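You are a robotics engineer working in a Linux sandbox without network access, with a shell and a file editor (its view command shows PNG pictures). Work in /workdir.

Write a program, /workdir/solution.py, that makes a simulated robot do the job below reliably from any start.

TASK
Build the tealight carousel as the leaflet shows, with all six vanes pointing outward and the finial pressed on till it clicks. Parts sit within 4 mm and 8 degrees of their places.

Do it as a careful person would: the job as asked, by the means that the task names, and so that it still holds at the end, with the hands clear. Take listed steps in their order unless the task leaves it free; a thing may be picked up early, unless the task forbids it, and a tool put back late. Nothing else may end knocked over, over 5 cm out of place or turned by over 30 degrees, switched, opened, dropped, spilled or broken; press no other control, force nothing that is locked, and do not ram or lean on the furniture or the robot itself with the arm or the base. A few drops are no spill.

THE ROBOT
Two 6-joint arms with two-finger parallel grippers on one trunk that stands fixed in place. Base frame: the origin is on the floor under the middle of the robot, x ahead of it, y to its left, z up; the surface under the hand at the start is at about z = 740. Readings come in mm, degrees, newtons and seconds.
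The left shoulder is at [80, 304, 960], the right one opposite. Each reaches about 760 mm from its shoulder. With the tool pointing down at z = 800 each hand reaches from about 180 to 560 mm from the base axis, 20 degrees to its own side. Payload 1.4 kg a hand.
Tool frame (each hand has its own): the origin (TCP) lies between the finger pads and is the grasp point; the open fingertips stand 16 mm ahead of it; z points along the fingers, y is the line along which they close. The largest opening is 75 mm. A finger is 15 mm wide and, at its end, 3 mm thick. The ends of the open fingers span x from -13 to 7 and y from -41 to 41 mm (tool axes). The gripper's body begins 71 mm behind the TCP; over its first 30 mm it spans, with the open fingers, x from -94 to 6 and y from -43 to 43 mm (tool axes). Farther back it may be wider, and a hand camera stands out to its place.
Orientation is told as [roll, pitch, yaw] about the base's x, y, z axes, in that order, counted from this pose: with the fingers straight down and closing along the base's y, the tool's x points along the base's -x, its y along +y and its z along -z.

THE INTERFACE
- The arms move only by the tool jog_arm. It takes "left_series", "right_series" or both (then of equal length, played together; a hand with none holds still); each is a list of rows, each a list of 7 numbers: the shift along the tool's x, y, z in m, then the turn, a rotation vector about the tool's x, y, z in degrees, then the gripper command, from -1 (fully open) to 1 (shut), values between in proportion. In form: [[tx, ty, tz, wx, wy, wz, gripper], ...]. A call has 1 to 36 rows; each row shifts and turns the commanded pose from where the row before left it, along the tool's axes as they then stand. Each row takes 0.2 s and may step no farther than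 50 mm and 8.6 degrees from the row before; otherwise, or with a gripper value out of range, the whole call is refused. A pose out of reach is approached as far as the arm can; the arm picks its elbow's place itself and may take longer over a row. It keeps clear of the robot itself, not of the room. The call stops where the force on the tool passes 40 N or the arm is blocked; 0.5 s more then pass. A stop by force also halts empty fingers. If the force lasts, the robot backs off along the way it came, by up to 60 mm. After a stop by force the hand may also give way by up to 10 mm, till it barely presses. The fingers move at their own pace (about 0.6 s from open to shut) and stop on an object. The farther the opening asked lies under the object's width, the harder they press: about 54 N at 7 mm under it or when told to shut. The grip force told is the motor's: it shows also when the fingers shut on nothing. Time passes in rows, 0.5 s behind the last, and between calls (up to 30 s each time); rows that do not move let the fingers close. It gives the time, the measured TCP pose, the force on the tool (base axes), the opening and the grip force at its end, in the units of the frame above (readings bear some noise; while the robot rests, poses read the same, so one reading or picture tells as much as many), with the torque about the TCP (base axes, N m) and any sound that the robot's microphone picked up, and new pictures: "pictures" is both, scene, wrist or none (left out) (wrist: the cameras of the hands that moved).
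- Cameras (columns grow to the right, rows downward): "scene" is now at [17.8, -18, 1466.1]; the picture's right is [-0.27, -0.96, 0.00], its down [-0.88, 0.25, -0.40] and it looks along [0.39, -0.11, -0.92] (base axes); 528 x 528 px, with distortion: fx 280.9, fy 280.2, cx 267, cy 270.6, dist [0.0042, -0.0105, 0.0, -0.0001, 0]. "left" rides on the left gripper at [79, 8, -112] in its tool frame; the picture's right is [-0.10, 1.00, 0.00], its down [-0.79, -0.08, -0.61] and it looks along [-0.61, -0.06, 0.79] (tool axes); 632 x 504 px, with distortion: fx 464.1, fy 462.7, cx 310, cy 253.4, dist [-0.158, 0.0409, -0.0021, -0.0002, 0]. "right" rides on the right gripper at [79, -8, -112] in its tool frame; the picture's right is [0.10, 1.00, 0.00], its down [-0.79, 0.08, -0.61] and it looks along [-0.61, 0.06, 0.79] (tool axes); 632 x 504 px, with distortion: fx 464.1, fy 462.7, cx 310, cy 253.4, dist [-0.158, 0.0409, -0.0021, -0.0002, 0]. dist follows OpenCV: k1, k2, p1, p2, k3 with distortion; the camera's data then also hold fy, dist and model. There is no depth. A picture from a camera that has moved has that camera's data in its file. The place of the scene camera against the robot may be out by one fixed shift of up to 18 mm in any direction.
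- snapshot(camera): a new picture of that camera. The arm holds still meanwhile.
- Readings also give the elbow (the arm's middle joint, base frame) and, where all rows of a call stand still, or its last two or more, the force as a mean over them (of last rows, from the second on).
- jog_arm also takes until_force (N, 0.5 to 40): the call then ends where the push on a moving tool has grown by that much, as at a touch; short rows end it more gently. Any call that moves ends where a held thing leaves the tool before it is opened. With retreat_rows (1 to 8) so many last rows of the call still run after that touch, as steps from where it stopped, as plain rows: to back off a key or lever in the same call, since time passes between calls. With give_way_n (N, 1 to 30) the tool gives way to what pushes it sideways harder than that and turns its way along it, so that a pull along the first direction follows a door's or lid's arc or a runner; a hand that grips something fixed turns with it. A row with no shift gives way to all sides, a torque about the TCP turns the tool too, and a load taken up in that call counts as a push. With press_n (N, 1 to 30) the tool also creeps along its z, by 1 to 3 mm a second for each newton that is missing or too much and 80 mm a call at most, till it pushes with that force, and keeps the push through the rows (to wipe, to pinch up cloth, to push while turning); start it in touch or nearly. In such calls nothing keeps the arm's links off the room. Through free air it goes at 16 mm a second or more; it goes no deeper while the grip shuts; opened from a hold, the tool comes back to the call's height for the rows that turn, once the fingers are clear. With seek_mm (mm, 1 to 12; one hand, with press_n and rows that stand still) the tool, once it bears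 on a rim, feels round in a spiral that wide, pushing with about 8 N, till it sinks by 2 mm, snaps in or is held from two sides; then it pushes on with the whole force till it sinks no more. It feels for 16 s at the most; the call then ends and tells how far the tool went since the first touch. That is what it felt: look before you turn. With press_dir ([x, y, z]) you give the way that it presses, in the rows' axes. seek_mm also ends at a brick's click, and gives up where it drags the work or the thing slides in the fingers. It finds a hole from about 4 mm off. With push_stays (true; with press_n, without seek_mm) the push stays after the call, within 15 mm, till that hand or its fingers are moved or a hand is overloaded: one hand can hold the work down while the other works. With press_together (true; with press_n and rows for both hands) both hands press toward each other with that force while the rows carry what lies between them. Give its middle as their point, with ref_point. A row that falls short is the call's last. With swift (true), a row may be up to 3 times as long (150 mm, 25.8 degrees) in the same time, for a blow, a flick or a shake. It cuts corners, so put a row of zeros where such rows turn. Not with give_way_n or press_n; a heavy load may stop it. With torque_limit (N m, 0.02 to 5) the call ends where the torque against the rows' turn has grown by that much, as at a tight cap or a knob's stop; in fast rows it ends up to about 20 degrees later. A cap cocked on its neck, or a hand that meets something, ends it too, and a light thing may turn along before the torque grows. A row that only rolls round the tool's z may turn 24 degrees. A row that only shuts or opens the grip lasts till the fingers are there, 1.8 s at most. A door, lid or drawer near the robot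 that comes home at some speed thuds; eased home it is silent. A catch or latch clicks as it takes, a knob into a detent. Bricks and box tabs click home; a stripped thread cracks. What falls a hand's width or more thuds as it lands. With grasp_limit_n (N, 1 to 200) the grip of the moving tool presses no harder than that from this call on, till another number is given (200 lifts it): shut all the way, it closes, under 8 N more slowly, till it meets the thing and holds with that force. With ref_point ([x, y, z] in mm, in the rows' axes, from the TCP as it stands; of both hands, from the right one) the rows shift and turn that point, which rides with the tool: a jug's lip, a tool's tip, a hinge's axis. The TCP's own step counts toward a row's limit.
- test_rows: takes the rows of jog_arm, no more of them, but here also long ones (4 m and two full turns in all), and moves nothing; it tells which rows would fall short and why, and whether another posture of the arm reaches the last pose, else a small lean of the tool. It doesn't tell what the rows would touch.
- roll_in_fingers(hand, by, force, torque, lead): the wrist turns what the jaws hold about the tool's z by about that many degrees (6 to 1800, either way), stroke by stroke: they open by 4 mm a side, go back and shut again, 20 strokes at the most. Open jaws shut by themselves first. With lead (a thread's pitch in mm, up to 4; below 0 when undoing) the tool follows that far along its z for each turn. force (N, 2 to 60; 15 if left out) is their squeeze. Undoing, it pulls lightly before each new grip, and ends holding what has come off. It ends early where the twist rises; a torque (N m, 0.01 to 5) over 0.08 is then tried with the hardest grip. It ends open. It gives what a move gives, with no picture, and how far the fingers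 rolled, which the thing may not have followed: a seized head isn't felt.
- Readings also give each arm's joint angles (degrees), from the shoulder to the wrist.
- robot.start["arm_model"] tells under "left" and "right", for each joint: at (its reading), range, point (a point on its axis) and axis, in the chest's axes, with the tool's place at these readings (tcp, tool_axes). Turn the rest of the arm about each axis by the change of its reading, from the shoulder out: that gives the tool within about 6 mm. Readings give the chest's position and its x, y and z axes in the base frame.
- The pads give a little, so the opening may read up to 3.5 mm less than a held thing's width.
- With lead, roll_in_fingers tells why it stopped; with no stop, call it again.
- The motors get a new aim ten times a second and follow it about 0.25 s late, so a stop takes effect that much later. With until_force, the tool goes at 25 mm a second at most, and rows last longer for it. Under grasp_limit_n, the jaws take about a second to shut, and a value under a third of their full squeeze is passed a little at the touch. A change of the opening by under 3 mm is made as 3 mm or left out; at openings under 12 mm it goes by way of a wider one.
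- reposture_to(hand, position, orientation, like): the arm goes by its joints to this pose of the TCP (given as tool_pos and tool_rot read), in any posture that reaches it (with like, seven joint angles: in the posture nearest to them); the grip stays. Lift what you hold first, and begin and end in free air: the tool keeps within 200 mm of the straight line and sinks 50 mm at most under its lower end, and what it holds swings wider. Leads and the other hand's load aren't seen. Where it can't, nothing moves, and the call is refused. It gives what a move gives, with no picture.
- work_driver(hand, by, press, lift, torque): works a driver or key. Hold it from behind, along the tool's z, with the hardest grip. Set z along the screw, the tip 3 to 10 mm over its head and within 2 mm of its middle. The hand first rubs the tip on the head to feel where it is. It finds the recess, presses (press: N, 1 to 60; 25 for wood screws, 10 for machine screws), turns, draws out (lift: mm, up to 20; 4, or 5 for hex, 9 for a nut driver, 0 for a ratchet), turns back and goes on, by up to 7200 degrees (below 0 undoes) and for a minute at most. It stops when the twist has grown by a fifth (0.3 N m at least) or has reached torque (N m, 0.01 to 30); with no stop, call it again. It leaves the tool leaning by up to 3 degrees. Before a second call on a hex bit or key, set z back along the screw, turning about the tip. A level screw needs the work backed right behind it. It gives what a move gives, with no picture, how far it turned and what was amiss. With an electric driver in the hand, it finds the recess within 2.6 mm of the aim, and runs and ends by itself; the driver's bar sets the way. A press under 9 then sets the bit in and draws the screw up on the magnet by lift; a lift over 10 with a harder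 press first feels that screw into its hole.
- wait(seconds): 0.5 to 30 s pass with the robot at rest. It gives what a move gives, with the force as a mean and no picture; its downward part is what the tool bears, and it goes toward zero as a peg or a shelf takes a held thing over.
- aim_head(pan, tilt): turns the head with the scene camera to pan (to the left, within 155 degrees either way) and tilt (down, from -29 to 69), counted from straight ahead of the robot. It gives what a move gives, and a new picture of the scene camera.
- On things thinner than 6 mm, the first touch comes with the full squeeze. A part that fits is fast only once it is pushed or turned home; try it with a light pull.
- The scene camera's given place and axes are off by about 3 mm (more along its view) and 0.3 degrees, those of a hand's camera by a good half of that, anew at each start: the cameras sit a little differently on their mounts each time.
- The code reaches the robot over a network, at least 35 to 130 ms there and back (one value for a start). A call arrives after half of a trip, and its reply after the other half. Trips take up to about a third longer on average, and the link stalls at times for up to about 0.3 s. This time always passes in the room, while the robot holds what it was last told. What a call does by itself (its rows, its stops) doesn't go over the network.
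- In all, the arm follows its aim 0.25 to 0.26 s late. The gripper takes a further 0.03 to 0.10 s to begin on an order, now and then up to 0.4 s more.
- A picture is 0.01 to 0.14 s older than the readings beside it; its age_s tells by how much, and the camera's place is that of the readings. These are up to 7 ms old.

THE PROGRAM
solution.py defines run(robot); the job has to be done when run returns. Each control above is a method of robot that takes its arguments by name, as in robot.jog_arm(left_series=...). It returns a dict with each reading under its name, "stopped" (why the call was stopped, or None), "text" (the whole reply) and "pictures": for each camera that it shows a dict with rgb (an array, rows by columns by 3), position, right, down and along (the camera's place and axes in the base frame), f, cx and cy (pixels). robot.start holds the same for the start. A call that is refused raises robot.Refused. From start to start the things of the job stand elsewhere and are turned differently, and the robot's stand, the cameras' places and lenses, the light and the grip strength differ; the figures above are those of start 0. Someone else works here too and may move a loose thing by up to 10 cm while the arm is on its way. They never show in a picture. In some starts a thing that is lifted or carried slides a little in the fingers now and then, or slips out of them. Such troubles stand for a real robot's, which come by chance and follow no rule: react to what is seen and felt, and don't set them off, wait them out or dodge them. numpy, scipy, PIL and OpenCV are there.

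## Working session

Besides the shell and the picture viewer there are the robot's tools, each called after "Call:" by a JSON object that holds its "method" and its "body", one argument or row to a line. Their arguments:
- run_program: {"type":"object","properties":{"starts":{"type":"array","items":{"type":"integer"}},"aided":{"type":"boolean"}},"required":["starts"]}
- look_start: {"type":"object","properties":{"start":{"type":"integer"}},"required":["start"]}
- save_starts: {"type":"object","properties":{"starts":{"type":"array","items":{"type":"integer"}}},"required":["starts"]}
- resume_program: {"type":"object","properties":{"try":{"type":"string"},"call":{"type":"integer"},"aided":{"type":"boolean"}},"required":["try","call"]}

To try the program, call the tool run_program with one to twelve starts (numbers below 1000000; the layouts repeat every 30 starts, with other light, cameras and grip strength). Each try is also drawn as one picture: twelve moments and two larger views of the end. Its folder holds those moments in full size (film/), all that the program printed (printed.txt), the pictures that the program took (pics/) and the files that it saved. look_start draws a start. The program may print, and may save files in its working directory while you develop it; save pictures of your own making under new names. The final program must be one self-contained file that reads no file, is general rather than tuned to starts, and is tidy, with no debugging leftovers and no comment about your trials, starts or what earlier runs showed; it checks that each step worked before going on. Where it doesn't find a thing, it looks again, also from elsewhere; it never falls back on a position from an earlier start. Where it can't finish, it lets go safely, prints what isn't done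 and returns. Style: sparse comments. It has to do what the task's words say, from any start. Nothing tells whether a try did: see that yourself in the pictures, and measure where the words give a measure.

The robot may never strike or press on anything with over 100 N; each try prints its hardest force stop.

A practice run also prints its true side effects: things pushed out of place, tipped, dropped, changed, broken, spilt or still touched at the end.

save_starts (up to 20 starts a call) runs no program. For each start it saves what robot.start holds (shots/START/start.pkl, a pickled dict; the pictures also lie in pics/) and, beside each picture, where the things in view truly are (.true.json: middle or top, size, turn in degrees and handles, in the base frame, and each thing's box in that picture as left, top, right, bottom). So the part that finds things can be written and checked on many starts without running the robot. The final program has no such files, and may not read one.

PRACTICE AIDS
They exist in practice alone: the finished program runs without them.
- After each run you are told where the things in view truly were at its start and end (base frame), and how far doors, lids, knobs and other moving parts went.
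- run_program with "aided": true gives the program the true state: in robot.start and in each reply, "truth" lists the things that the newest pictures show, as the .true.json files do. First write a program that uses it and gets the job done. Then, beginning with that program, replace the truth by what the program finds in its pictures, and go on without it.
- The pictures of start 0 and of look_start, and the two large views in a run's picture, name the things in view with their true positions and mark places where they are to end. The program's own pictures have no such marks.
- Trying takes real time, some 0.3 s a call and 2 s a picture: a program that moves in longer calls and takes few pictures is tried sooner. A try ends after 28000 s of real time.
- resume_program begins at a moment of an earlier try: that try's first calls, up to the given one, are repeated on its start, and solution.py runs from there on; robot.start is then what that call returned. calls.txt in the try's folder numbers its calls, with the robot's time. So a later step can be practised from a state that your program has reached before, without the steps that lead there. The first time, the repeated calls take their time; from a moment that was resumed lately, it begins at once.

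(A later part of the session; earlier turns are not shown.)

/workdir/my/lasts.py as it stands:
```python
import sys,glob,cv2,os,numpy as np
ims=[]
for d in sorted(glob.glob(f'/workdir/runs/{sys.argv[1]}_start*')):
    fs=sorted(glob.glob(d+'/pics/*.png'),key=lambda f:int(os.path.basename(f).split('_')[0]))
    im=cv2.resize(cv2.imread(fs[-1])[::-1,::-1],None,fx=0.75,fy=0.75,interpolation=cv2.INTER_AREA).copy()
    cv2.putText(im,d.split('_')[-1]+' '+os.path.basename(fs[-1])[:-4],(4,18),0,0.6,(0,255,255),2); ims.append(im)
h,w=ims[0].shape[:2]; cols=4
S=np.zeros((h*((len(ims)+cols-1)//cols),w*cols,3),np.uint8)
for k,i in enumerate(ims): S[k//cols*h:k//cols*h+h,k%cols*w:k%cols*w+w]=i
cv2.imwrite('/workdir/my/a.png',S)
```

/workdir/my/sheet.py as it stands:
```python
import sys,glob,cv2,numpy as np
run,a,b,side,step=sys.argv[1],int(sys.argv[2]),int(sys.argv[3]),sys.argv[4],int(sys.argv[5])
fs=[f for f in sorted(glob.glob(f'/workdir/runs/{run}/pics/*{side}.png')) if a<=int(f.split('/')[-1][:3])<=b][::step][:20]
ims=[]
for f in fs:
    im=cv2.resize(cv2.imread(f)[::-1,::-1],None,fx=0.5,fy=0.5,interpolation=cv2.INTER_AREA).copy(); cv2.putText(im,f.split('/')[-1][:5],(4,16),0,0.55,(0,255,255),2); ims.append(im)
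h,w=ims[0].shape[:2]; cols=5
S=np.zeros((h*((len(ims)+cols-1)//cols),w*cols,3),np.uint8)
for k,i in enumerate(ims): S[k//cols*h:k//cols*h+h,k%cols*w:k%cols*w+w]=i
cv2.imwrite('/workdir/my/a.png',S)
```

View /workdir/my/a.png

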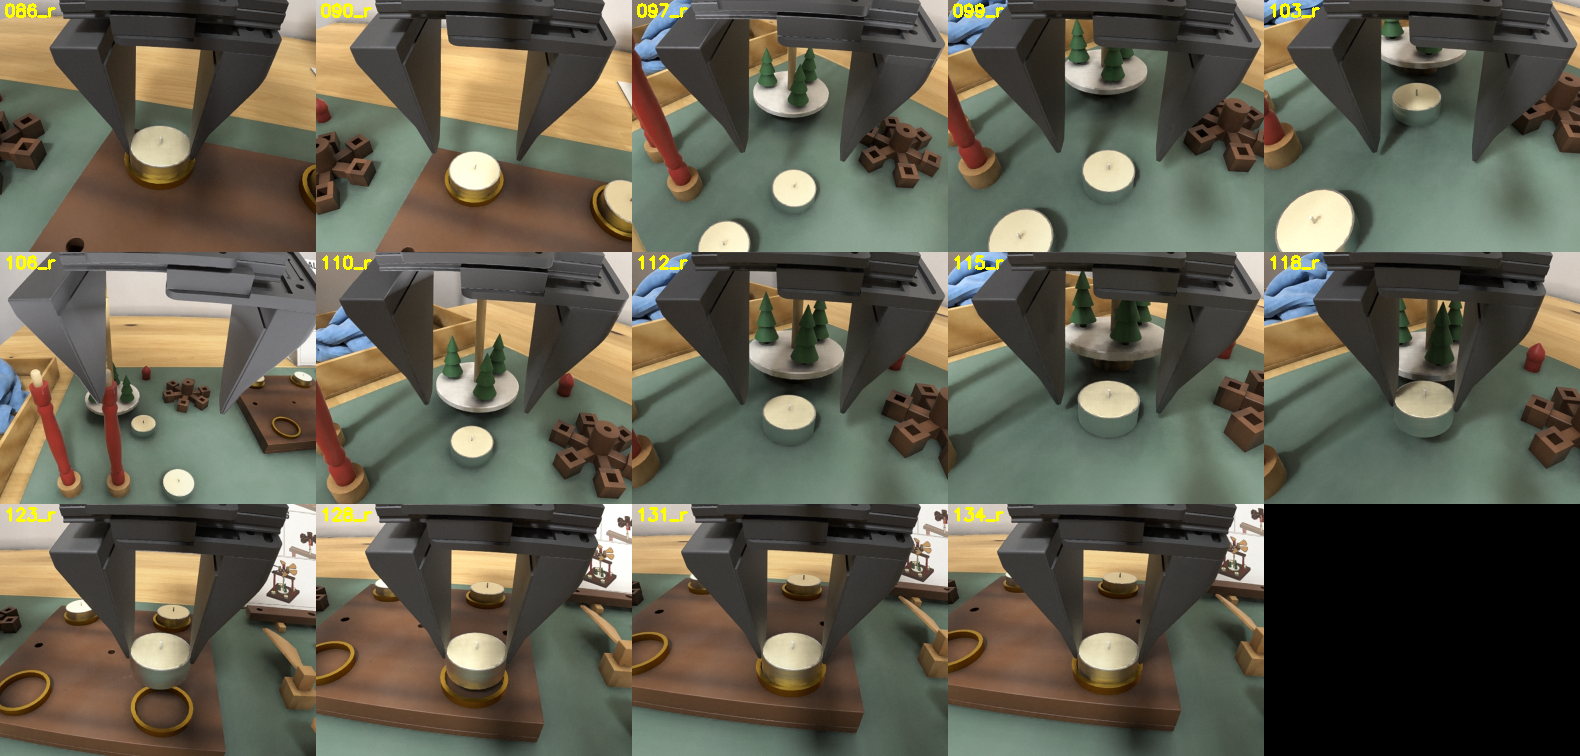

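Call:
{"method": "run_program", "body": {
  "starts": [336,337,338,339,340,341,342,343,344,345,346,347]
}}

```text
start 336: the program ran to its end; ended at 1603 s after 615 calls; force stops 0; side effects: none; picture: runs/058_start336/film.png
truly, at the start (base frame, mm): carousel base middle [460.0, -205.0, 763.0], turned -90.0 degrees; tree turntable middle [480.0, 125.0, 871.0], turned -90.0 degrees; tealight middle [320.0, -40.0, 757.0], turned -90.0 degrees; tealight middle [320.0, 32.0, 757.0], turned -90.0 degrees; tealight middle [392.0, -40.0, 757.0], turned -90.0 degrees; tealight middle [392.0, 32.0, 757.0], turned -90.0 degrees; turned post middle [325.0, 105.0, 836.0], turned -90.0 degrees; turned post middle [325.0, 165.0, 836.0], turned -90.0 degrees; top beam middle [585.0, -465.0, 765.0], turned -90.0 degrees; spoked hub middle [510.0, -10.0, 767.0], turned -80.0 degrees; fan vane middle [347.0, -385.0, 769.0], turned 0.0 degrees; fan vane middle [347.0, -465.0, 769.0], turned 0.0 degrees; fan vane middle [347.0, -545.0, 769.0], turned 0.0 degrees; fan vane middle [472.0, -385.0, 769.0], turned 0.0 degrees; fan vane middle [472.0, -465.0, 769.0], turned 0.0 degrees; fan vane middle [472.0, -545.0, 769.0], turned 0.0 degrees
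truly, at the end (base frame, mm): carousel base middle [460.0, -205.0, 763.0], turned -90.0 degrees; tree turntable middle [460.0, -205.0, 876.0], turned -87.0 degrees; tealight middle [395.0, -149.0, 779.0], turned -117.0 degrees; tealight middle [395.0, -261.0, 779.0], turned -102.0 degrees; tealight middle [526.0, -150.0, 779.0], turned -102.0 degrees; tealight middle [526.0, -260.0, 779.0], turned -131.0 degrees; turned post middle [460.0, -285.0, 841.0], turned -145.0 degrees; turned post middle [460.0, -125.0, 841.0], turned -137.0 degrees; top beam middle [461.0, -205.0, 917.0], turned -90.0 degrees; spoked hub middle [460.0, -205.0, 967.0], turned -30.0 degrees; fan vane middle [460.0, -278.0, 967.0], turned -90.0 degrees; fan vane middle [523.0, -241.0, 967.0], turned -30.0 degrees; fan vane middle [523.0, -169.0, 967.0], turned 30.0 degrees; fan vane middle [460.0, -133.0, 967.0], turned 90.0 degrees; fan vane middle [397.0, -169.0, 967.0], turned 150.0 degrees; fan vane middle [397.0, -241.0, 967.0], turned -150.0 degrees
The carousel is built.

start 337: the program ran to its end; ended at 1493 s after 617 calls; force stops 0; side effects: none; picture: runs/058_start337/film.png
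truly, at the start (base frame, mm): carousel base middle [460.0, -205.0, 763.0], turned -90.0 degrees; tree turntable middle [480.0, 125.0, 871.0], turned -90.0 degrees; tealight middle [320.0, -40.0, 757.0], turned -90.0 degrees; tealight middle [320.0, 32.0, 757.0], turned -90.0 degrees; tealight middle [392.0, -40.0, 757.0], turned -90.0 degrees; tealight middle [392.0, 32.0, 757.0], turned -90.0 degrees; turned post middle [325.0, 105.0, 836.0], turned -90.0 degrees; turned post middle [325.0, 165.0, 836.0], turned -90.0 degrees; top beam middle [585.0, -465.0, 765.0], turned -90.0 degrees; spoked hub middle [510.0, -10.0, 767.0], turned -80.0 degrees; fan vane middle [346.0, -385.0, 769.0], turned 0.0 degrees; fan vane middle [346.0, -465.0, 769.0], turned 0.0 degrees; fan vane middle [346.0, -545.0, 769.0], turned 0.0 degrees; fan vane middle [471.0, -385.0, 769.0], turned 0.0 degrees; fan vane middle [471.0, -465.0, 769.0], turned 0.0 degrees; fan vane middle [471.0, -545.0, 769.0], turned 0.0 degrees
truly, at the end (base frame, mm): carousel base middle [460.0, -205.0, 763.0], turned -90.0 degrees; tree turntable middle [460.0, -205.0, 876.0], turned -89.0 degrees; tealight middle [394.0, -150.0, 779.0], turned -110.0 degrees; tealight middle [395.0, -261.0, 779.0], turned -97.0 degrees; tealight middle [526.0, -149.0, 779.0], turned -119.0 degrees; tealight middle [527.0, -261.0, 779.0], turned -125.0 degrees; turned post middle [460.0, -285.0, 841.0], turned -144.0 degrees; turned post middle [460.0, -125.0, 841.0], turned -130.0 degrees; top beam middle [460.0, -205.0, 917.0], turned -90.0 degrees; spoked hub middle [460.0, -205.0, 967.0], turned -30.0 degrees; fan vane middle [460.0, -277.0, 967.0], turned -90.0 degrees; fan vane middle [523.0, -241.0, 967.0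], turned -30.0 degrees; fan vane middle [523.0, -169.0, 967.0], turned 30.0 degrees; fan vane middle [460.0, -132.0, 967.0], turned 90.0 degrees; fan vane middle [397.0, -168.0, 967.0], turned 150.0 degrees; fan vane middle [397.0, -241.0, 967.0], turned -150.0 degrees
The carousel is built.

start 338: the program ran to its end; ended at 1525 s after 630 calls; force stops 0; side effects: none; picture: runs/058_start338/film.png
truly, at the start (base frame, mm): carousel base middle [460.0, -205.0, 763.0], turned -90.0 degrees; tree turntable middle [480.0, 125.0, 871.0], turned -90.0 degrees; tealight middle [320.0, -40.0, 757.0], turned -90.0 degrees; tealight middle [320.0, 32.0, 757.0], turned -90.0 degrees; tealight middle [392.0, -40.0, 757.0], turned -90.0 degrees; tealight middle [392.0, 32.0, 757.0], turned -90.0 degrees; turned post middle [325.0, 105.0, 836.0], turned -90.0 degrees; turned post middle [325.0, 165.0, 836.0], turned -90.0 degrees; top beam middle [585.0, -465.0, 765.0], turned -90.0 degrees; spoked hub middle [510.0, -10.0, 767.0], turned -80.0 degrees; fan vane middle [346.0, -385.0, 769.0], turned 0.0 degrees; fan vane middle [346.0, -465.0, 769.0], turned 0.0 degrees; fan vane middle [346.0, -545.0, 769.0], turned 0.0 degrees; fan vane middle [471.0, -385.0, 769.0], turned 0.0 degrees; fan vane middle [471.0, -465.0, 769.0], turned 0.0 degrees; fan vane middle [471.0, -545.0, 769.0], turned 0.0 degrees
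truly, at the end (base frame, mm): carousel base middle [460.0, -205.0, 763.0], turned -90.0 degrees; tree turntable middle [460.0, -205.0, 876.0], turned -91.0 degrees; tealight middle [395.0, -261.0, 779.0], turned -120.0 degrees; tealight middle [393.0, -150.0, 779.0], turned -60.0 degrees; tealight middle [527.0, -261.0, 779.0], turned -121.0 degrees; tealight middle [525.0, -150.0, 779.0], turned -117.0 degrees; turned post middle [460.0, -285.0, 841.0], turned -150.0 degrees; turned post middle [460.0, -125.0, 841.0], turned -130.0 degrees; top beam middle [460.0, -205.0, 917.0], turned -90.0 degrees; spoked hub middle [460.0, -205.0, 967.0], turned -30.0 degrees; fan vane middle [460.0, -278.0, 967.0], turned -90.0 degrees; fan vane middle [523.0, -241.0, 967.0], turned -30.0 degrees; fan vane middle [523.0, -169.0, 967.0], turned 30.0 degrees; fan vane middle [460.0, -132.0, 967.0], turned 90.0 degrees; fan vane middle [397.0, -169.0, 967.0], turned 150.0 degrees; fan vane middle [397.0, -242.0, 967.0], turned -150.0 degrees
The carousel is built.

start 339: the program ran to its end; ended at 1526 s after 642 calls; force stops 0; side effects: none; picture: runs/058_start339/film.png
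truly, at the start (base frame, mm): carousel base middle [517.0, -187.0, 763.0], turned -89.0 degrees; tree turntable middle [533.0, 144.0, 871.0], turned -89.0 degrees; tealight middle [375.0, -23.0, 757.0], turned -89.0 degrees; tealight middle [374.0, 49.0, 757.0], turned -89.0 degrees; tealight middle [447.0, -22.0, 757.0], turned -89.0 degrees; tealight middle [446.0, 50.0, 757.0], turned -89.0 degrees; turned post middle [379.0, 122.0, 836.0], turned -89.0 degrees; turned post middle [378.0, 182.0, 836.0], turned -89.0 degrees; top beam middle [644.0, -445.0, 765.0], turned -89.0 degrees; spoked hub middle [565.0, 9.0, 767.0], turned -79.0 degrees; fan vane middle [405.0, -368.0, 769.0], turned 1.0 degrees; fan vane middle [406.0, -448.0, 769.0], turned 1.0 degrees; fan vane middle [407.0, -528.0, 769.0], turned 1.0 degrees; fan vane middle [530.0, -366.0, 769.0], turned 1.0 degrees; fan vane middle [531.0, -446.0, 769.0], turned 1.0 degrees; fan vane middle [532.0, -526.0, 769.0], turned 1.0 degrees
truly, at the end (base frame, mm): carousel base middle [517.0, -187.0, 763.0], turned -89.0 degrees; tree turntable middle [517.0, -186.0, 876.0], turned -91.0 degrees; tealight middle [584.0, -241.0, 779.0], turned -123.0 degrees; tealight middle [451.0, -132.0, 779.0], turned -71.0 degrees; tealight middle [451.0, -243.0, 779.0], turned -122.0 degrees; tealight middle [583.0, -129.0, 779.0], turned -118.0 degrees; turned post middle [518.0, -266.0, 841.0], turned -139.0 degrees; turned post middle [516.0, -107.0, 841.0], turned -131.0 degrees; top beam middle [518.0, -187.0, 917.0], turned -90.0 degrees; spoked hub middle [517.0, -187.0, 967.0], turned -29.0 degrees; fan vane middle [455.0, -224.0, 967.0], turned -149.0 degrees; fan vane middle [518.0, -259.0, 967.0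], turned -89.0 degrees; fan vane middle [580.0, -150.0, 967.0], turned 31.0 degrees; fan vane middle [517.0, -114.0, 967.0], turned 91.0 degrees; fan vane middle [454.0, -151.0, 967.0], turned 151.0 degrees; fan vane middle [580.0, -222.0, 967.0], turned -29.0 degrees
The carousel is built.

start 340: the program ran to its end; ended at 1593 s after 653 calls; force stops 0; side effects: none; picture: runs/058_start340/film.png
truly, at the start (base frame, mm): carousel base middle [460.0, -205.0, 763.0], turned -90.0 degrees; tree turntable middle [480.0, 125.0, 871.0], turned -90.0 degrees; tealight middle [320.0, -40.0, 757.0], turned -90.0 degrees; tealight middle [320.0, 32.0, 757.0], turned -90.0 degrees; tealight middle [392.0, -40.0, 757.0], turned -90.0 degrees; tealight middle [392.0, 32.0, 757.0], turned -90.0 degrees; turned post middle [325.0, 105.0, 836.0], turned -90.0 degrees; turned post middle [325.0, 165.0, 836.0], turned -90.0 degrees; top beam middle [585.0, -465.0, 765.0], turned -90.0 degrees; spoked hub middle [510.0, -10.0, 767.0], turned -80.0 degrees; fan vane middle [346.0, -385.0, 769.0], turned 0.0 degrees; fan vane middle [346.0, -465.0, 769.0], turned 0.0 degrees; fan vane middle [346.0, -545.0, 769.0], turned 0.0 degrees; fan vane middle [471.0, -385.0, 769.0], turned 0.0 degrees; fan vane middle [471.0, -465.0, 769.0], turned 0.0 degrees; fan vane middle [471.0, -545.0, 769.0], turned 0.0 degrees
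truly, at the end (base frame, mm): carousel base middle [460.0, -205.0, 763.0], turned -90.0 degrees; tree turntable middle [460.0, -206.0, 876.0], turned -93.0 degrees; tealight middle [526.0, -150.0, 779.0], turned -114.0 degrees; tealight middle [394.0, -262.0, 779.0], turned -99.0 degrees; tealight middle [525.0, -261.0, 779.0], turned -122.0 degrees; tealight middle [393.0, -149.0, 779.0], turned -99.0 degrees; turned post middle [460.0, -285.0, 841.0], turned -151.0 degrees; turned post middle [460.0, -125.0, 841.0], turned -131.0 degrees; top beam middle [460.0, -205.0, 917.0], turned -90.0 degrees; spoked hub middle [461.0, -205.0, 967.0], turned -30.0 degrees; fan vane middle [460.0, -278.0, 967.0], turned -90.0 degrees; fan vane middle [523.0, -242.0, 967.0], turned -30.0 degrees; fan vane middle [524.0, -169.0, 967.0], turned 30.0 degrees; fan vane middle [461.0, -133.0, 967.0], turned 90.0 degrees; fan vane middle [398.0, -169.0, 967.0], turned 150.0 degrees; fan vane middle [398.0, -241.0, 967.0], turned -150.0 degrees
The carousel is built.

start 341: the program ran to its end; ended at 1959 s after 789 calls; force stops 0; side effects: none; picture: runs/058_start341/film.png
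truly, at the start (base frame, mm): carousel base middle [460.0, -205.0, 763.0], turned -90.0 degrees; tree turntable middle [480.0, 125.0, 871.0], turned -90.0 degrees; tealight middle [320.0, -40.0, 757.0], turned -90.0 degrees; tealight middle [320.0, 32.0, 757.0], turned -90.0 degrees; tealight middle [392.0, -40.0, 757.0], turned -90.0 degrees; tealight middle [392.0, 32.0, 757.0], turned -90.0 degrees; turned post middle [325.0, 105.0, 836.0], turned -90.0 degrees; turned post middle [325.0, 165.0, 836.0], turned -90.0 degrees; top beam middle [585.0, -465.0, 765.0], turned -90.0 degrees; spoked hub middle [510.0, -10.0, 767.0], turned -80.0 degrees; fan vane middle [347.0, -385.0, 769.0], turned 0.0 degrees; fan vane middle [347.0, -465.0, 769.0], turned 0.0 degrees; fan vane middle [347.0, -545.0, 769.0], turned 0.0 degrees; fan vane middle [472.0, -385.0, 769.0], turned 0.0 degrees; fan vane middle [472.0, -465.0, 769.0], turned 0.0 degrees; fan vane middle [472.0, -545.0, 769.0], turned 0.0 degrees
truly, at the end (base frame, mm): carousel base middle [460.0, -205.0, 763.0], turned -90.0 degrees; tree turntable middle [461.0, -205.0, 876.0], turned -89.0 degrees; tealight middle [526.0, -149.0, 779.0], turned -103.0 degrees; tealight middle [395.0, -149.0, 779.0], turned -96.0 degrees; tealight middle [526.0, -261.0, 779.0], turned -111.0 degrees; tealight middle [394.0, -261.0, 779.0], turned -115.0 degrees; turned post middle [461.0, -285.0, 841.0], turned -137.0 degrees; turned post middle [461.0, -125.0, 841.0], turned -128.0 degrees; top beam middle [461.0, -204.0, 917.0], turned -90.0 degrees; spoked hub middle [461.0, -205.0, 967.0], turned -30.0 degrees; fan vane middle [461.0, -277.0, 967.0], turned -90.0 degrees; fan vane middle [524.0, -169.0, 967.0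], turned 30.0 degrees; fan vane middle [524.0, -241.0, 967.0], turned -30.0 degrees; fan vane middle [461.0, -132.0, 967.0], turned 90.0 degrees; fan vane middle [398.0, -169.0, 967.0], turned 150.0 degrees; fan vane middle [398.0, -241.0, 967.0], turned -150.0 degrees
The carousel is built.

start 342: the program ran to its end; ended at 2025 s after 800 calls; force stops 0; side effects: none; picture: runs/058_start342/film.png
truly, at the start (base frame, mm): carousel base middle [461.0, -165.0, 763.0], turned -91.0 degrees; tree turntable middle [485.0, 165.0, 871.0], turned -91.0 degrees; tealight middle [323.0, 2.0, 757.0], turned -91.0 degrees; tealight middle [324.0, 74.0, 757.0], turned -91.0 degrees; tealight middle [395.0, 1.0, 757.0], turned -91.0 degrees; tealight middle [396.0, 73.0, 757.0], turned -91.0 degrees; turned post middle [330.0, 147.0, 836.0], turned -91.0 degrees; turned post middle [331.0, 207.0, 836.0], turned -91.0 degrees; top beam middle [583.0, -426.0, 765.0], turned -91.0 degrees; spoked hub middle [514.0, 30.0, 767.0], turned -81.0 degrees; fan vane middle [346.0, -343.0, 769.0], turned -1.0 degrees; fan vane middle [345.0, -423.0, 769.0], turned -1.0 degrees; fan vane middle [344.0, -503.0, 769.0], turned -1.0 degrees; fan vane middle [471.0, -345.0, 769.0], turned -1.0 degrees; fan vane middle [470.0, -425.0, 769.0], turned -1.0 degrees; fan vane middle [469.0, -505.0, 769.0], turned -1.0 degrees
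truly, at the end (base frame, mm): carousel base middle [461.0, -165.0, 763.0], turned -91.0 degrees; tree turntable middle [462.0, -165.0, 876.0], turned -91.0 degrees; tealight middle [527.0, -110.0, 779.0], turned -118.0 degrees; tealight middle [396.0, -220.0, 779.0], turned -88.0 degrees; tealight middle [526.0, -222.0, 779.0], turned -114.0 degrees; tealight middle [396.0, -109.0, 779.0], turned -102.0 degrees; turned post middle [461.0, -245.0, 841.0], turned -136.0 degrees; turned post middle [463.0, -85.0, 841.0], turned -116.0 degrees; top beam middle [462.0, -165.0, 917.0], turned -91.0 degrees; spoked hub middle [462.0, -165.0, 967.0], turned -30.0 degrees; fan vane middle [462.0, -238.0, 967.0], turned -90.0 degrees; fan vane middle [525.0, -129.0, 967.0], turned 30.0 degrees; fan vane middle [525.0, -202.0, 967.0], turned -30.0 degrees; fan vane middle [463.0, -93.0, 967.0], turned 90.0 degrees; fan vane middle [400.0, -128.0, 967.0], turned 150.0 degrees; fan vane middle [399.0, -201.0, 967.0], turned -150.0 degrees
The carousel is built.

start 343: the program ran to its end; ended at 1862 s after 736 calls; force stops 0; side effects: none; picture: runs/058_start343/film.png
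truly, at the start (base frame, mm): carousel base middle [513.0, -204.0, 763.0], turned -90.0 degrees; tree turntable middle [535.0, 126.0, 871.0], turned -90.0 degrees; tealight middle [374.0, -38.0, 757.0], turned -90.0 degrees; tealight middle [374.0, 34.0, 757.0], turned -90.0 degrees; tealight middle [446.0, -39.0, 757.0], turned -90.0 degrees; tealight middle [446.0, 33.0, 757.0], turned -90.0 degrees; turned post middle [380.0, 107.0, 836.0], turned -90.0 degrees; turned post middle [380.0, 167.0, 836.0], turned -90.0 degrees; top beam middle [637.0, -464.0, 765.0], turned -90.0 degrees; spoked hub middle [564.0, -9.0, 767.0], turned -80.0 degrees; fan vane middle [399.0, -383.0, 769.0], turned 0.0 degrees; fan vane middle [399.0, -463.0, 769.0], turned 0.0 degrees; fan vane middle [399.0, -543.0, 769.0], turned 0.0 degrees; fan vane middle [524.0, -384.0, 769.0], turned 0.0 degrees; fan vane middle [524.0, -464.0, 769.0], turned 0.0 degrees; fan vane middle [524.0, -544.0, 769.0], turned 0.0 degrees
truly, at the end (base frame, mm): carousel base middle [513.0, -204.0, 763.0], turned -90.0 degrees; tree turntable middle [514.0, -204.0, 876.0], turned -29.0 degrees; tealight middle [579.0, -148.0, 779.0], turned -111.0 degrees; tealight middle [448.0, -259.0, 779.0], turned -98.0 degrees; tealight middle [447.0, -147.0, 779.0], turned -101.0 degrees; tealight middle [579.0, -259.0, 779.0], turned -136.0 degrees; turned post middle [513.0, -284.0, 841.0], turned -141.0 degrees; turned post middle [514.0, -124.0, 841.0], turned -131.0 degrees; top beam middle [514.0, -204.0, 917.0], turned -90.0 degrees; spoked hub middle [514.0, -204.0, 967.0], turned 30.0 degrees; fan vane middle [451.0, -240.0, 967.0], turned -150.0 degrees; fan vane middle [577.0, -239.0, 967.0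], turned -30.0 degrees; fan vane middle [513.0, -131.0, 967.0], turned 90.0 degrees; fan vane middle [450.0, -168.0, 967.0], turned 150.0 degrees; fan vane middle [514.0, -276.0, 967.0], turned -90.0 degrees; fan vane middle [576.0, -167.0, 967.0], turned 30.0 degrees
The carousel is built.

start 344: the program ran to its end; ended at 1420 s after 618 calls; force stops 0; side effects: none; picture: runs/058_start344/film.png
truly, at the start (base frame, mm): carousel base middle [473.0, -198.0, 763.0], turned -89.0 degrees; tree turntable middle [485.0, 133.0, 871.0], turned -89.0 degrees; tealight middle [329.0, -36.0, 757.0], turned -89.0 degrees; tealight middle [327.0, 36.0, 757.0], turned -89.0 degrees; tealight middle [401.0, -34.0, 757.0], turned -89.0 degrees; tealight middle [399.0, 38.0, 757.0], turned -89.0 degrees; turned post middle [331.0, 109.0, 836.0], turned -89.0 degrees; turned post middle [329.0, 169.0, 836.0], turned -89.0 degrees; top beam middle [604.0, -455.0, 765.0], turned -89.0 degrees; spoked hub middle [518.0, -1.0, 767.0], turned -79.0 degrees; fan vane middle [363.0, -380.0, 769.0], turned 1.0 degrees; fan vane middle [365.0, -460.0, 769.0], turned 1.0 degrees; fan vane middle [367.0, -540.0, 769.0], turned 1.0 degrees; fan vane middle [488.0, -377.0, 769.0], turned 1.0 degrees; fan vane middle [490.0, -457.0, 769.0], turned 1.0 degrees; fan vane middle [492.0, -537.0, 769.0], turned 1.0 degrees
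truly, at the end (base frame, mm): carousel base middle [473.0, -197.0, 763.0], turned -89.0 degrees; tree turntable middle [473.0, -197.0, 876.0], turned -88.0 degrees; tealight middle [407.0, -255.0, 779.0], turned -121.0 degrees; tealight middle [405.0, -143.0, 779.0], turned -81.0 degrees; tealight middle [541.0, -252.0, 779.0], turned -122.0 degrees; tealight middle [537.0, -140.0, 779.0], turned -115.0 degrees; turned post middle [475.0, -277.0, 841.0], turned -141.0 degrees; turned post middle [471.0, -117.0, 841.0], turned -124.0 degrees; top beam middle [473.0, -197.0, 917.0], turned -89.0 degrees; spoked hub middle [473.0, -197.0, 967.0], turned -29.0 degrees; fan vane middle [475.0, -270.0, 967.0], turned -89.0 degrees; fan vane middle [537.0, -232.0, 967.0], turned -29.0 degrees; fan vane middle [535.0, -159.0, 967.0], turned 31.0 degrees; fan vane middle [471.0, -125.0, 967.0], turned 91.0 degrees; fan vane middle [410.0, -162.0, 967.0], turned 151.0 degrees; fan vane middle [411.0, -235.0, 967.0], turned -149.0 degrees
The carousel is built.

start 345: the program ran to its end; ended at 1616 s after 646 calls; force stops 0; side effects: none; picture: runs/058_start345/film.png
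truly, at the start (base frame, mm): carousel base middle [460.0, -205.0, 763.0], turned -90.0 degrees; tree turntable middle [480.0, 125.0, 871.0], turned -90.0 degrees; tealight middle [320.0, -40.0, 757.0], turned -90.0 degrees; tealight middle [320.0, 32.0, 757.0], turned -90.0 degrees; tealight middle [392.0, -40.0, 757.0], turned -90.0 degrees; tealight middle [392.0, 32.0, 757.0], turned -90.0 degrees; turned post middle [325.0, 105.0, 836.0], turned -90.0 degrees; turned post middle [325.0, 165.0, 836.0], turned -90.0 degrees; top beam middle [585.0, -465.0, 765.0], turned -90.0 degrees; spoked hub middle [510.0, -10.0, 767.0], turned -80.0 degrees; fan vane middle [346.0, -385.0, 769.0], turned 0.0 degrees; fan vane middle [346.0, -465.0, 769.0], turned 0.0 degrees; fan vane middle [346.0, -545.0, 769.0], turned 0.0 degrees; fan vane middle [471.0, -385.0, 769.0], turned 0.0 degrees; fan vane middle [471.0, -465.0, 769.0], turned 0.0 degrees; fan vane middle [471.0, -545.0, 769.0], turned 0.0 degrees
truly, at the end (base frame, mm): carousel base middle [460.0, -205.0, 763.0], turned -90.0 degrees; tree turntable middle [460.0, -205.0, 876.0], turned -90.0 degrees; tealight middle [525.0, -261.0, 779.0], turned -123.0 degrees; tealight middle [393.0, -261.0, 779.0], turned -104.0 degrees; tealight middle [525.0, -149.0, 779.0], turned -97.0 degrees; tealight middle [394.0, -148.0, 779.0], turned -110.0 degrees; turned post middle [460.0, -285.0, 841.0], turned -142.0 degrees; turned post middle [460.0, -125.0, 841.0], turned -132.0 degrees; top beam middle [461.0, -204.0, 917.0], turned -90.0 degrees; spoked hub middle [461.0, -204.0, 967.0], turned -30.0 degrees; fan vane middle [460.0, -277.0, 967.0], turned -90.0 degrees; fan vane middle [523.0, -168.0, 967.0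], turned 30.0 degrees; fan vane middle [523.0, -241.0, 967.0], turned -30.0 degrees; fan vane middle [460.0, -132.0, 967.0], turned 90.0 degrees; fan vane middle [398.0, -168.0, 967.0], turned 150.0 degrees; fan vane middle [398.0, -241.0, 967.0], turned -150.0 degrees
The carousel is built.

start 346: the program ran to its end; ended at 1515 s after 629 calls; force stops 0; side effects: none; picture: runs/058_start346/film.png
truly, at the start (base frame, mm): carousel base middle [471.0, -202.0, 763.0], turned -90.0 degrees; tree turntable middle [489.0, 128.0, 871.0], turned -90.0 degrees; tealight middle [330.0, -38.0, 757.0], turned -90.0 degrees; tealight middle [329.0, 34.0, 757.0], turned -90.0 degrees; tealight middle [402.0, -37.0, 757.0], turned -90.0 degrees; tealight middle [401.0, 35.0, 757.0], turned -90.0 degrees; turned post middle [334.0, 107.0, 836.0], turned -90.0 degrees; turned post middle [333.0, 167.0, 836.0], turned -90.0 degrees; top beam middle [598.0, -461.0, 765.0], turned -90.0 degrees; spoked hub middle [520.0, -6.0, 767.0], turned -80.0 degrees; fan vane middle [359.0, -383.0, 769.0], turned 0.0 degrees; fan vane middle [360.0, -463.0, 769.0], turned 0.0 degrees; fan vane middle [360.0, -543.0, 769.0], turned 0.0 degrees; fan vane middle [484.0, -382.0, 769.0], turned 0.0 degrees; fan vane middle [485.0, -462.0, 769.0], turned 0.0 degrees; fan vane middle [485.0, -542.0, 769.0], turned 0.0 degrees
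truly, at the end (base frame, mm): carousel base middle [471.0, -202.0, 763.0], turned -90.0 degrees; tree turntable middle [471.0, -201.0, 876.0], turned -89.0 degrees; tealight middle [539.0, -257.0, 779.0], turned -121.0 degrees; tealight middle [405.0, -145.0, 779.0], turned -101.0 degrees; tealight middle [536.0, -146.0, 779.0], turned -105.0 degrees; tealight middle [407.0, -259.0, 779.0], turned -122.0 degrees; turned post middle [472.0, -282.0, 841.0], turned -151.0 degrees; turned post middle [471.0, -121.0, 841.0], turned -132.0 degrees; top beam middle [472.0, -202.0, 917.0], turned -90.0 degrees; spoked hub middle [472.0, -201.0, 967.0], turned -29.0 degrees; fan vane middle [473.0, -274.0, 967.0], turned -89.0 degrees; fan vane middle [535.0, -237.0, 967.0], turned -29.0 degrees; fan vane middle [534.0, -165.0, 967.0], turned 31.0 degrees; fan vane middle [471.0, -129.0, 967.0], turned 91.0 degrees; fan vane middle [409.0, -166.0, 967.0], turned 151.0 degrees; fan vane middle [409.0, -238.0, 967.0], turned -149.0 degrees
The carousel is built.

start 347: the program ran to its end; ended at 1518 s after 618 calls; force stops 0; side effects: none; picture: runs/058_start347/film.png
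truly, at the start (base frame, mm): carousel base middle [460.0, -205.0, 763.0], turned -90.0 degrees; tree turntable middle [480.0, 125.0, 871.0], turned -90.0 degrees; tealight middle [320.0, -40.0, 757.0], turned -90.0 degrees; tealight middle [320.0, 32.0, 757.0], turned -90.0 degrees; tealight middle [392.0, -40.0, 757.0], turned -90.0 degrees; tealight middle [392.0, 32.0, 757.0], turned -90.0 degrees; turned post middle [325.0, 105.0, 836.0], turned -90.0 degrees; turned post middle [325.0, 165.0, 836.0], turned -90.0 degrees; top beam middle [585.0, -465.0, 765.0], turned -90.0 degrees; spoked hub middle [510.0, -10.0, 767.0], turned -80.0 degrees; fan vane middle [347.0, -385.0, 769.0], turned 0.0 degrees; fan vane middle [347.0, -465.0, 769.0], turned 0.0 degrees; fan vane middle [347.0, -545.0, 769.0], turned 0.0 degrees; fan vane middle [472.0, -385.0, 769.0], turned 0.0 degrees; fan vane middle [472.0, -465.0, 769.0], turned 0.0 degrees; fan vane middle [472.0, -545.0, 769.0], turned 0.0 degrees
truly, at the end (base frame, mm): carousel base middle [460.0, -205.0, 763.0], turned -90.0 degrees; tree turntable middle [460.0, -205.0, 876.0], turned -88.0 degrees; tealight middle [526.0, -262.0, 779.0], turned -126.0 degrees; tealight middle [394.0, -261.0, 779.0], turned -93.0 degrees; tealight middle [525.0, -149.0, 779.0], turned -118.0 degrees; tealight middle [394.0, -149.0, 779.0], turned -93.0 degrees; turned post middle [460.0, -285.0, 841.0], turned -152.0 degrees; turned post middle [460.0, -125.0, 841.0], turned -122.0 degrees; top beam middle [461.0, -206.0, 917.0], turned -90.0 degrees; spoked hub middle [460.0, -205.0, 967.0], turned -30.0 degrees; fan vane middle [460.0, -278.0, 967.0], turned -90.0 degrees; fan vane middle [523.0, -242.0, 967.0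], turned -30.0 degrees; fan vane middle [523.0, -169.0, 967.0], turned 30.0 degrees; fan vane middle [460.0, -133.0, 967.0], turned 90.0 degrees; fan vane middle [397.0, -169.0, 967.0], turned 150.0 degrees; fan vane middle [397.0, -242.0, 967.0], turned -150.0 degrees
The carousel is built.
```

```bash
cd /workdir && python3 my/trace.py $(cd runs; ls -d 058_*) && python3 my/lasts.py 058
```

```text
058_start336 ...... t2x4@21 #5 t3x4@59 #5 t0x3@99 .. t2x3@114 #4 . #2 t1x4@151 #5 . Tx3@185 #1 #1 #1 #1 #1 #1 #1 #1 #1 #1 p0x4@216 #5 . p1x3@254 #5 Bx4@284 #16 . Hx3@359 #5 v3x4@391 #6 v4x4@425 #7 v5x4@466 #7 v0x4@503 #9 v1x4@549 #7 v2x4@588 #7 . Fx3@626 #7 .. 

058_start337 ....... t2x4@23 #5 t3x4@66 #1 #1 #1 #1 #1 #1 #1 #1 #1 #1 t0x4@102 #5 t1x4@138 #5 . Tx3@171 #5 p0x4@203 #7 . p1x3@247 #5 Bx4@276 #11 . Hx3@337 #5 v3x4@369 #9 v4x4@414 #7 v5x4@453 #9 v0x4@497 #9 v1x4@541 #7 v2x4@581 #7 . Fx4@620 #7 .. 

058_start338 ...... t2x4@20 #1 #1 #1 #1 #1 #1 #1 #1 #1 #1 t3x4@59 #5 t0x4@97 #5 t1x5@132 #5 . Tx3@172 #5 p0x4@201 #5 p0x1@234 p1x3@236 #5 Bx4@267 #17 Hx5@345 #5 v3x4@382 #7 v4x4@420 #9 v5x4@465 #9 v0x4@511 #9 v1x4@556 #9 v2x4@604 #7 . Fx3@643 #7 .. 

058_start339 ...... t0x4@20 #5 . t3x4@60 #6 t2x4@100 #5 t1x4@136 #1 t0Lx1@150 #1 t0Lx1@154 #1 t0Lx1@158 #1 t0Lx1@161 #1 t0Lx1@165 . Tx3@172 #5 p0x4@204 #5 p0x1@238 p1x3@241 #5 Bx4@271 #11 . Hx3@329 #5 v3x4@361 #6 v4x4@397 #6 v0x4@433 #9 v1x4@477 #9 v5x4@522 #9 . #6 v2x4@592 #7 . FLx3@631 t0Lx3@642 . t0x3@658 #7 . 

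058_start340 ...... t0x4@20 #9 t2x4@80 #1 #1 #1 #1 #1 #1 #1 #1 #1 #1 t3x5@116 #5 t1x4@154 #7 . Tx3@200 #5 p0x4@231 #5 . p1x3@265 #5 Bx4@297 #13 . Hx4@362 #5 v3x4@397 #9 v4x4@443 #9 v5x4@488 #9 v0x4@533 #9 v1x4@578 #9 v2x4@624 #7 . Fx3@663 #7 .. 

058_start341 ....... t2x4@24 #1 #1 #1 #1 #1 #1 #1 #1 #1 #1 #1 #1 #1 #1 t0x4@75 #11 t3x4@132 #5 t1x4@166 #5 . Tx3@201 #5 p0x4@234 #6 . p1x3@272 #5 Bx4@301 #30 . Hx3@434 #5 v3x4@468 #9 v4x4@512 #9 v5x4@555 #9 v0x4@602 #9 . #6 v2x4@671 #9 . #6 v1x4@739 #9 . #5 . Fx3@806 #7 .. 

058_start342 ....... t0x4@22 #5 t2x4@61 #1 #1 #1 #1 #1 #1 #1 #1 #1 #1 . t3x3@101 #7 t1x4@141 #5 . TLx3@175 #1 #1 #1 #1 #1 #1 #1 #1 #1 #1 . p0x3@211 #5 . p1Lx3@247 #5 Bx4@278 .. Bx4@302 #11 . Hx3@365 #5 v3x4@397 #7 v4x4@436 #7 v5x4@473 #7 v0x4@510 v3x13@522 #7 v2x4@598 v3x11@608 #7 v1x4@672 v3x9@684 #7 . FLx3@744 .. t2Lx3@796 . t2x3@814 #7 .. 

058_start343 ...... t0x3@20 #7 . t3x3@69 #5 t2x4@103 #5 t1x4@138 #5 . Tx3@174 #5 . p0x3@206 #5 p0x1@238 p1x3@240 #5 Bx4@269 #13 . Hx3@332 #5 v3x4@364 #9 v0x4@411 #9 v4x4@457 #9 v1x4@505 #9 v5x4@549 #9 . #6 v2x5@618 #9 . FLx3@667 t0Lx4@677 . t0x3@698 #7 . #6 . #5 . #1 

058_start344 ....... t2x3@22 #1 #1 #1 #1 #1 #1 #1 #1 #1 #1 t3x4@57 #5 t0x4@97 #5 . t1x3@133 #5 . Tx3@168 #1 #1 #1 #1 #1 #1 #1 #1 #1 #1 . p0x3@199 #5 . p1x3@233 #5 Bx4@264 #13 . Hx3@328 #5 v3x4@361 #9 v4x4@405 #9 v5x5@449 #9 v0x4@495 #9 v1x4@537 #9 v2x4@581 #9 . Fx3@628 #7 .. 

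058_start345 ...... t2x4@20 #5 t0x4@61 #1 #1 #1 #1 #1 #1 #1 #1 #1 #1 t3x4@98 #5 t1x4@134 #5 . Tx3@169 #5 p0x4@202 #5 . p1x3@238 #5 Bx4@266 #17 . Hx3@345 #5 v3x4@379 #7 v4x5@418 #9 v5x5@463 #9 v0x4@511 #11 v2x4@565 #9 v1x4@609 #9 . Fx4@655 #7 . #1 

058_start346 ...... t2x2@20 . t0x4@32 #1 #1 #1 #1 #1 #1 #1 #1 #1 #1 .. LOWx2@82 #5 t3x4@111 #5 t1x4@150 #5 . Tx3@187 #5 p0x4@217 #5 p0x1@250 p1x3@252 #7 Bx4@288 #13 . Hx3@355 #5 v3x4@390 #6 v4x4@425 #9 v5x4@469 #9 v0x4@514 #7 v1x4@552 #9 v2x4@596 #7 . Fx4@636 #7 . #1 

058_start347 ...... t2x5@20 #7 t0x4@67 #1 #1 #1 #1 #1 #1 #1 #1 #1 #1 t3x4@105 #5 t1x4@141 #5 . Tx3@177 #5 p0x4@212 #4 . #1 p0x1@244 p1x3@247 #7 Bx4@287 #11 . Hx3@346 #5 v3x4@380 #6 v4x4@417 #7 v5x4@457 #7 v0x4@495 #9 v1x4@541 #9 v2x4@587 #6 . #2 . Fx3@628 #7 .. 
```

View /workdir/my/a.png

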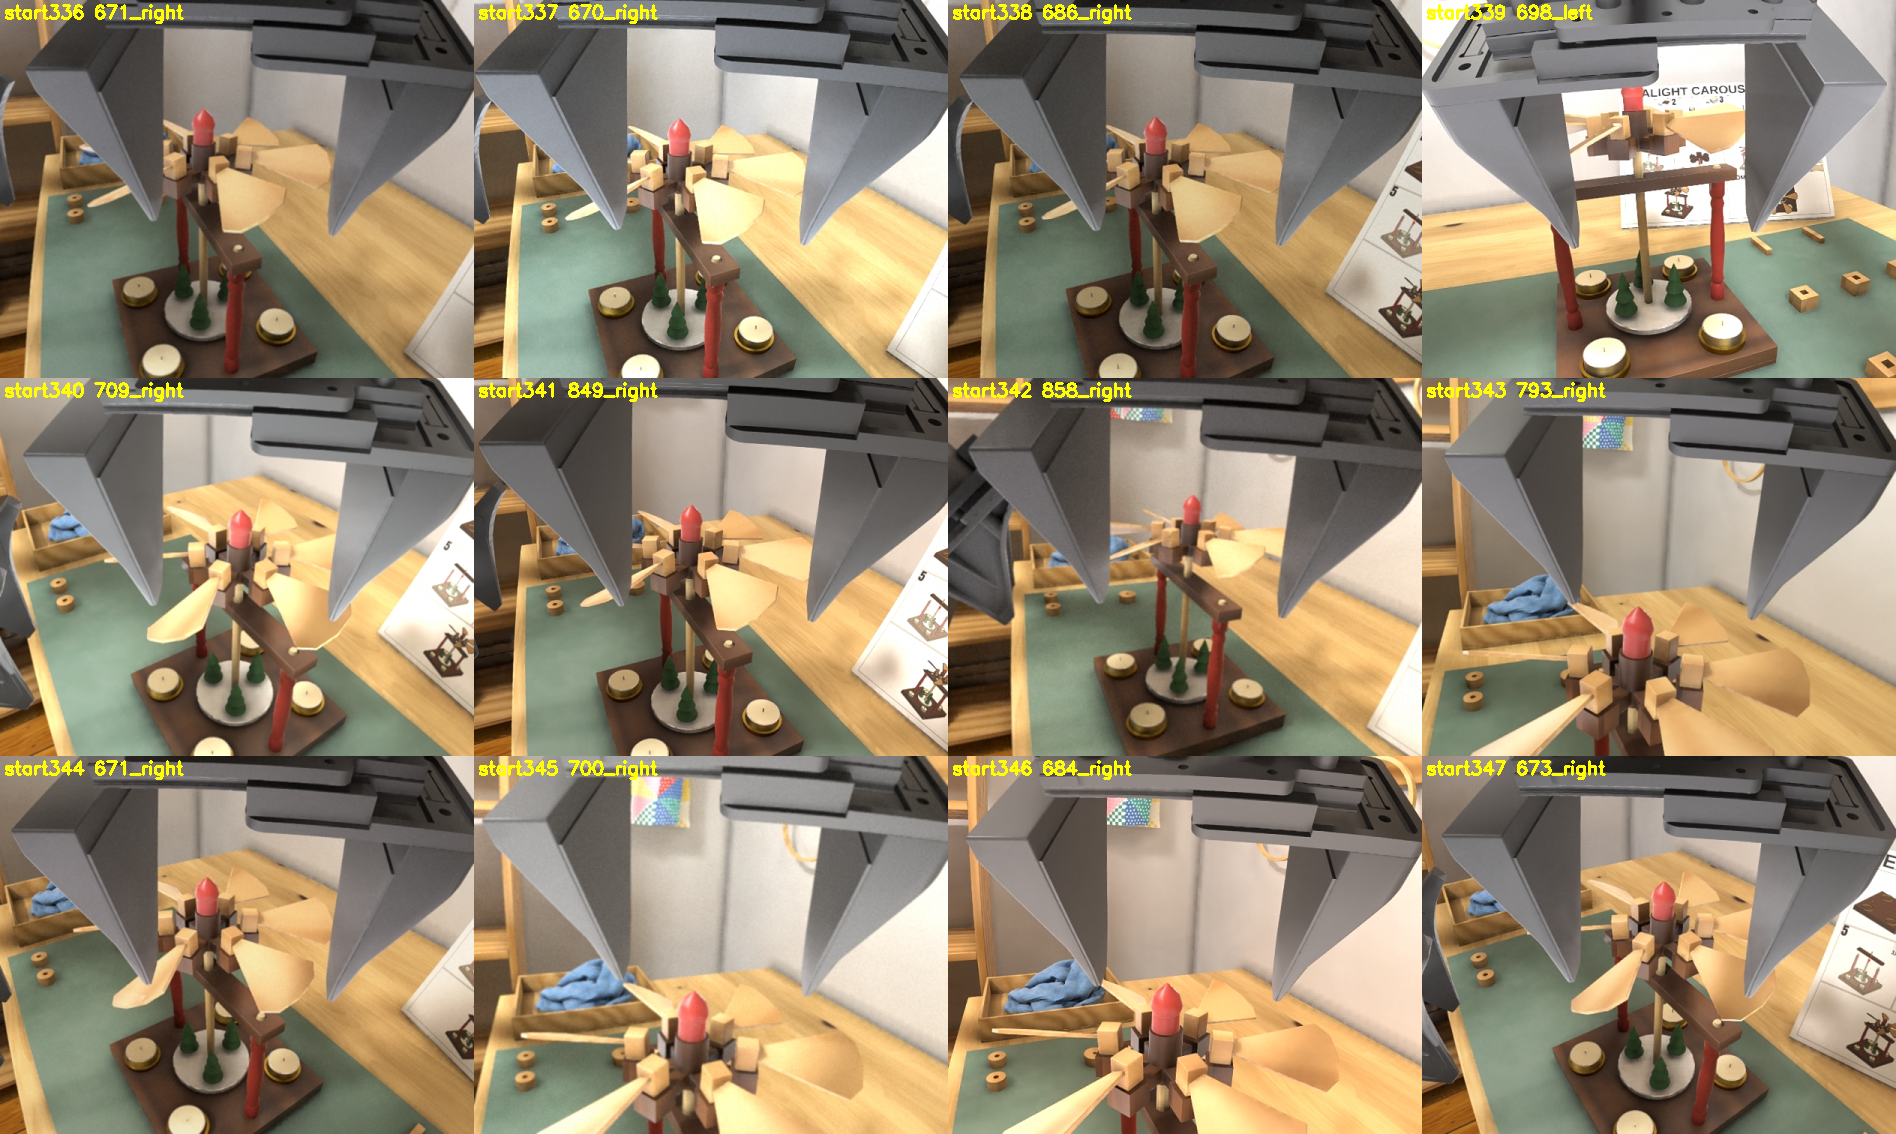

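```bash
cd /workdir && python3 my/sheet.py 058_start343 705 795 right 1 && cp my/a.png my/b.png && python3 my/sheet.py 058_start342 276 316 right 1 && cp my/a.png my/c.png; python3 my/sheet.py 058_start342 740 812 left 1; awk 'NR>=690 && NR<=745' runs/058_start342/calls.txt | tr '\n' ';' | cut -c1-1500
```

```text
690 1708.4 s jog_arm;691 1711.2 s jog_arm;692 1711.2 s snapshot;693 1716.5 s jog_arm;694 1727.6 s jog_arm;695 1742.3 s jog_arm;696 1744.1 s jog_arm;697 1745.4 s jog_arm;698 1745.5 s snapshot;699 1745.5 s snapshot;700 1753.9 s jog_arm;701 1761.7 s jog_arm;702 1769.4 s jog_arm;703 1777.2 s jog_arm;704 1784.9 s jog_arm;705 1792.7 s jog_arm;706 1798.4 s jog_arm;707 1801.4 s jog_arm;708 1804.4 s jog_arm;709 1807.1 s jog_arm;710 1810.1 s jog_arm;711 1813.0 s jog_arm;712 1815.8 s jog_arm;713 1818.6 s jog_arm;714 1821.3 s jog_arm;715 1823.9 s jog_arm;716 1826.3 s jog_arm;717 1828.6 s jog_arm;718 1830.8 s jog_arm;719 1833.2 s jog_arm;720 1833.2 s snapshot;721 1833.2 s snapshot;722 1837.3 s jog_arm;723 1840.1 s jog_arm;724 1842.5 s jog_arm;725 1845.1 s jog_arm;726 1847.7 s jog_arm;727 1850.2 s jog_arm;728 1852.8 s jog_arm;729 1855.3 s jog_arm;730 1857.7 s jog_arm;731 1860.2 s jog_arm;732 1862.8 s jog_arm;733 1865.3 s jog_arm;734 1867.7 s jog_arm;735 1870.3 s jog_arm;736 1870.3 s snapshot;737 1870.4 s snapshot;738 1873.9 s jog_arm;739 1876.7 s jog_arm;740 1879.4 s jog_arm;741 1882.2 s jog_arm;742 1884.3 s jog_arm;743 1884.4 s snapshot;744 1884.4 s snapshot;745 1888.3 s jog_arm;
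```

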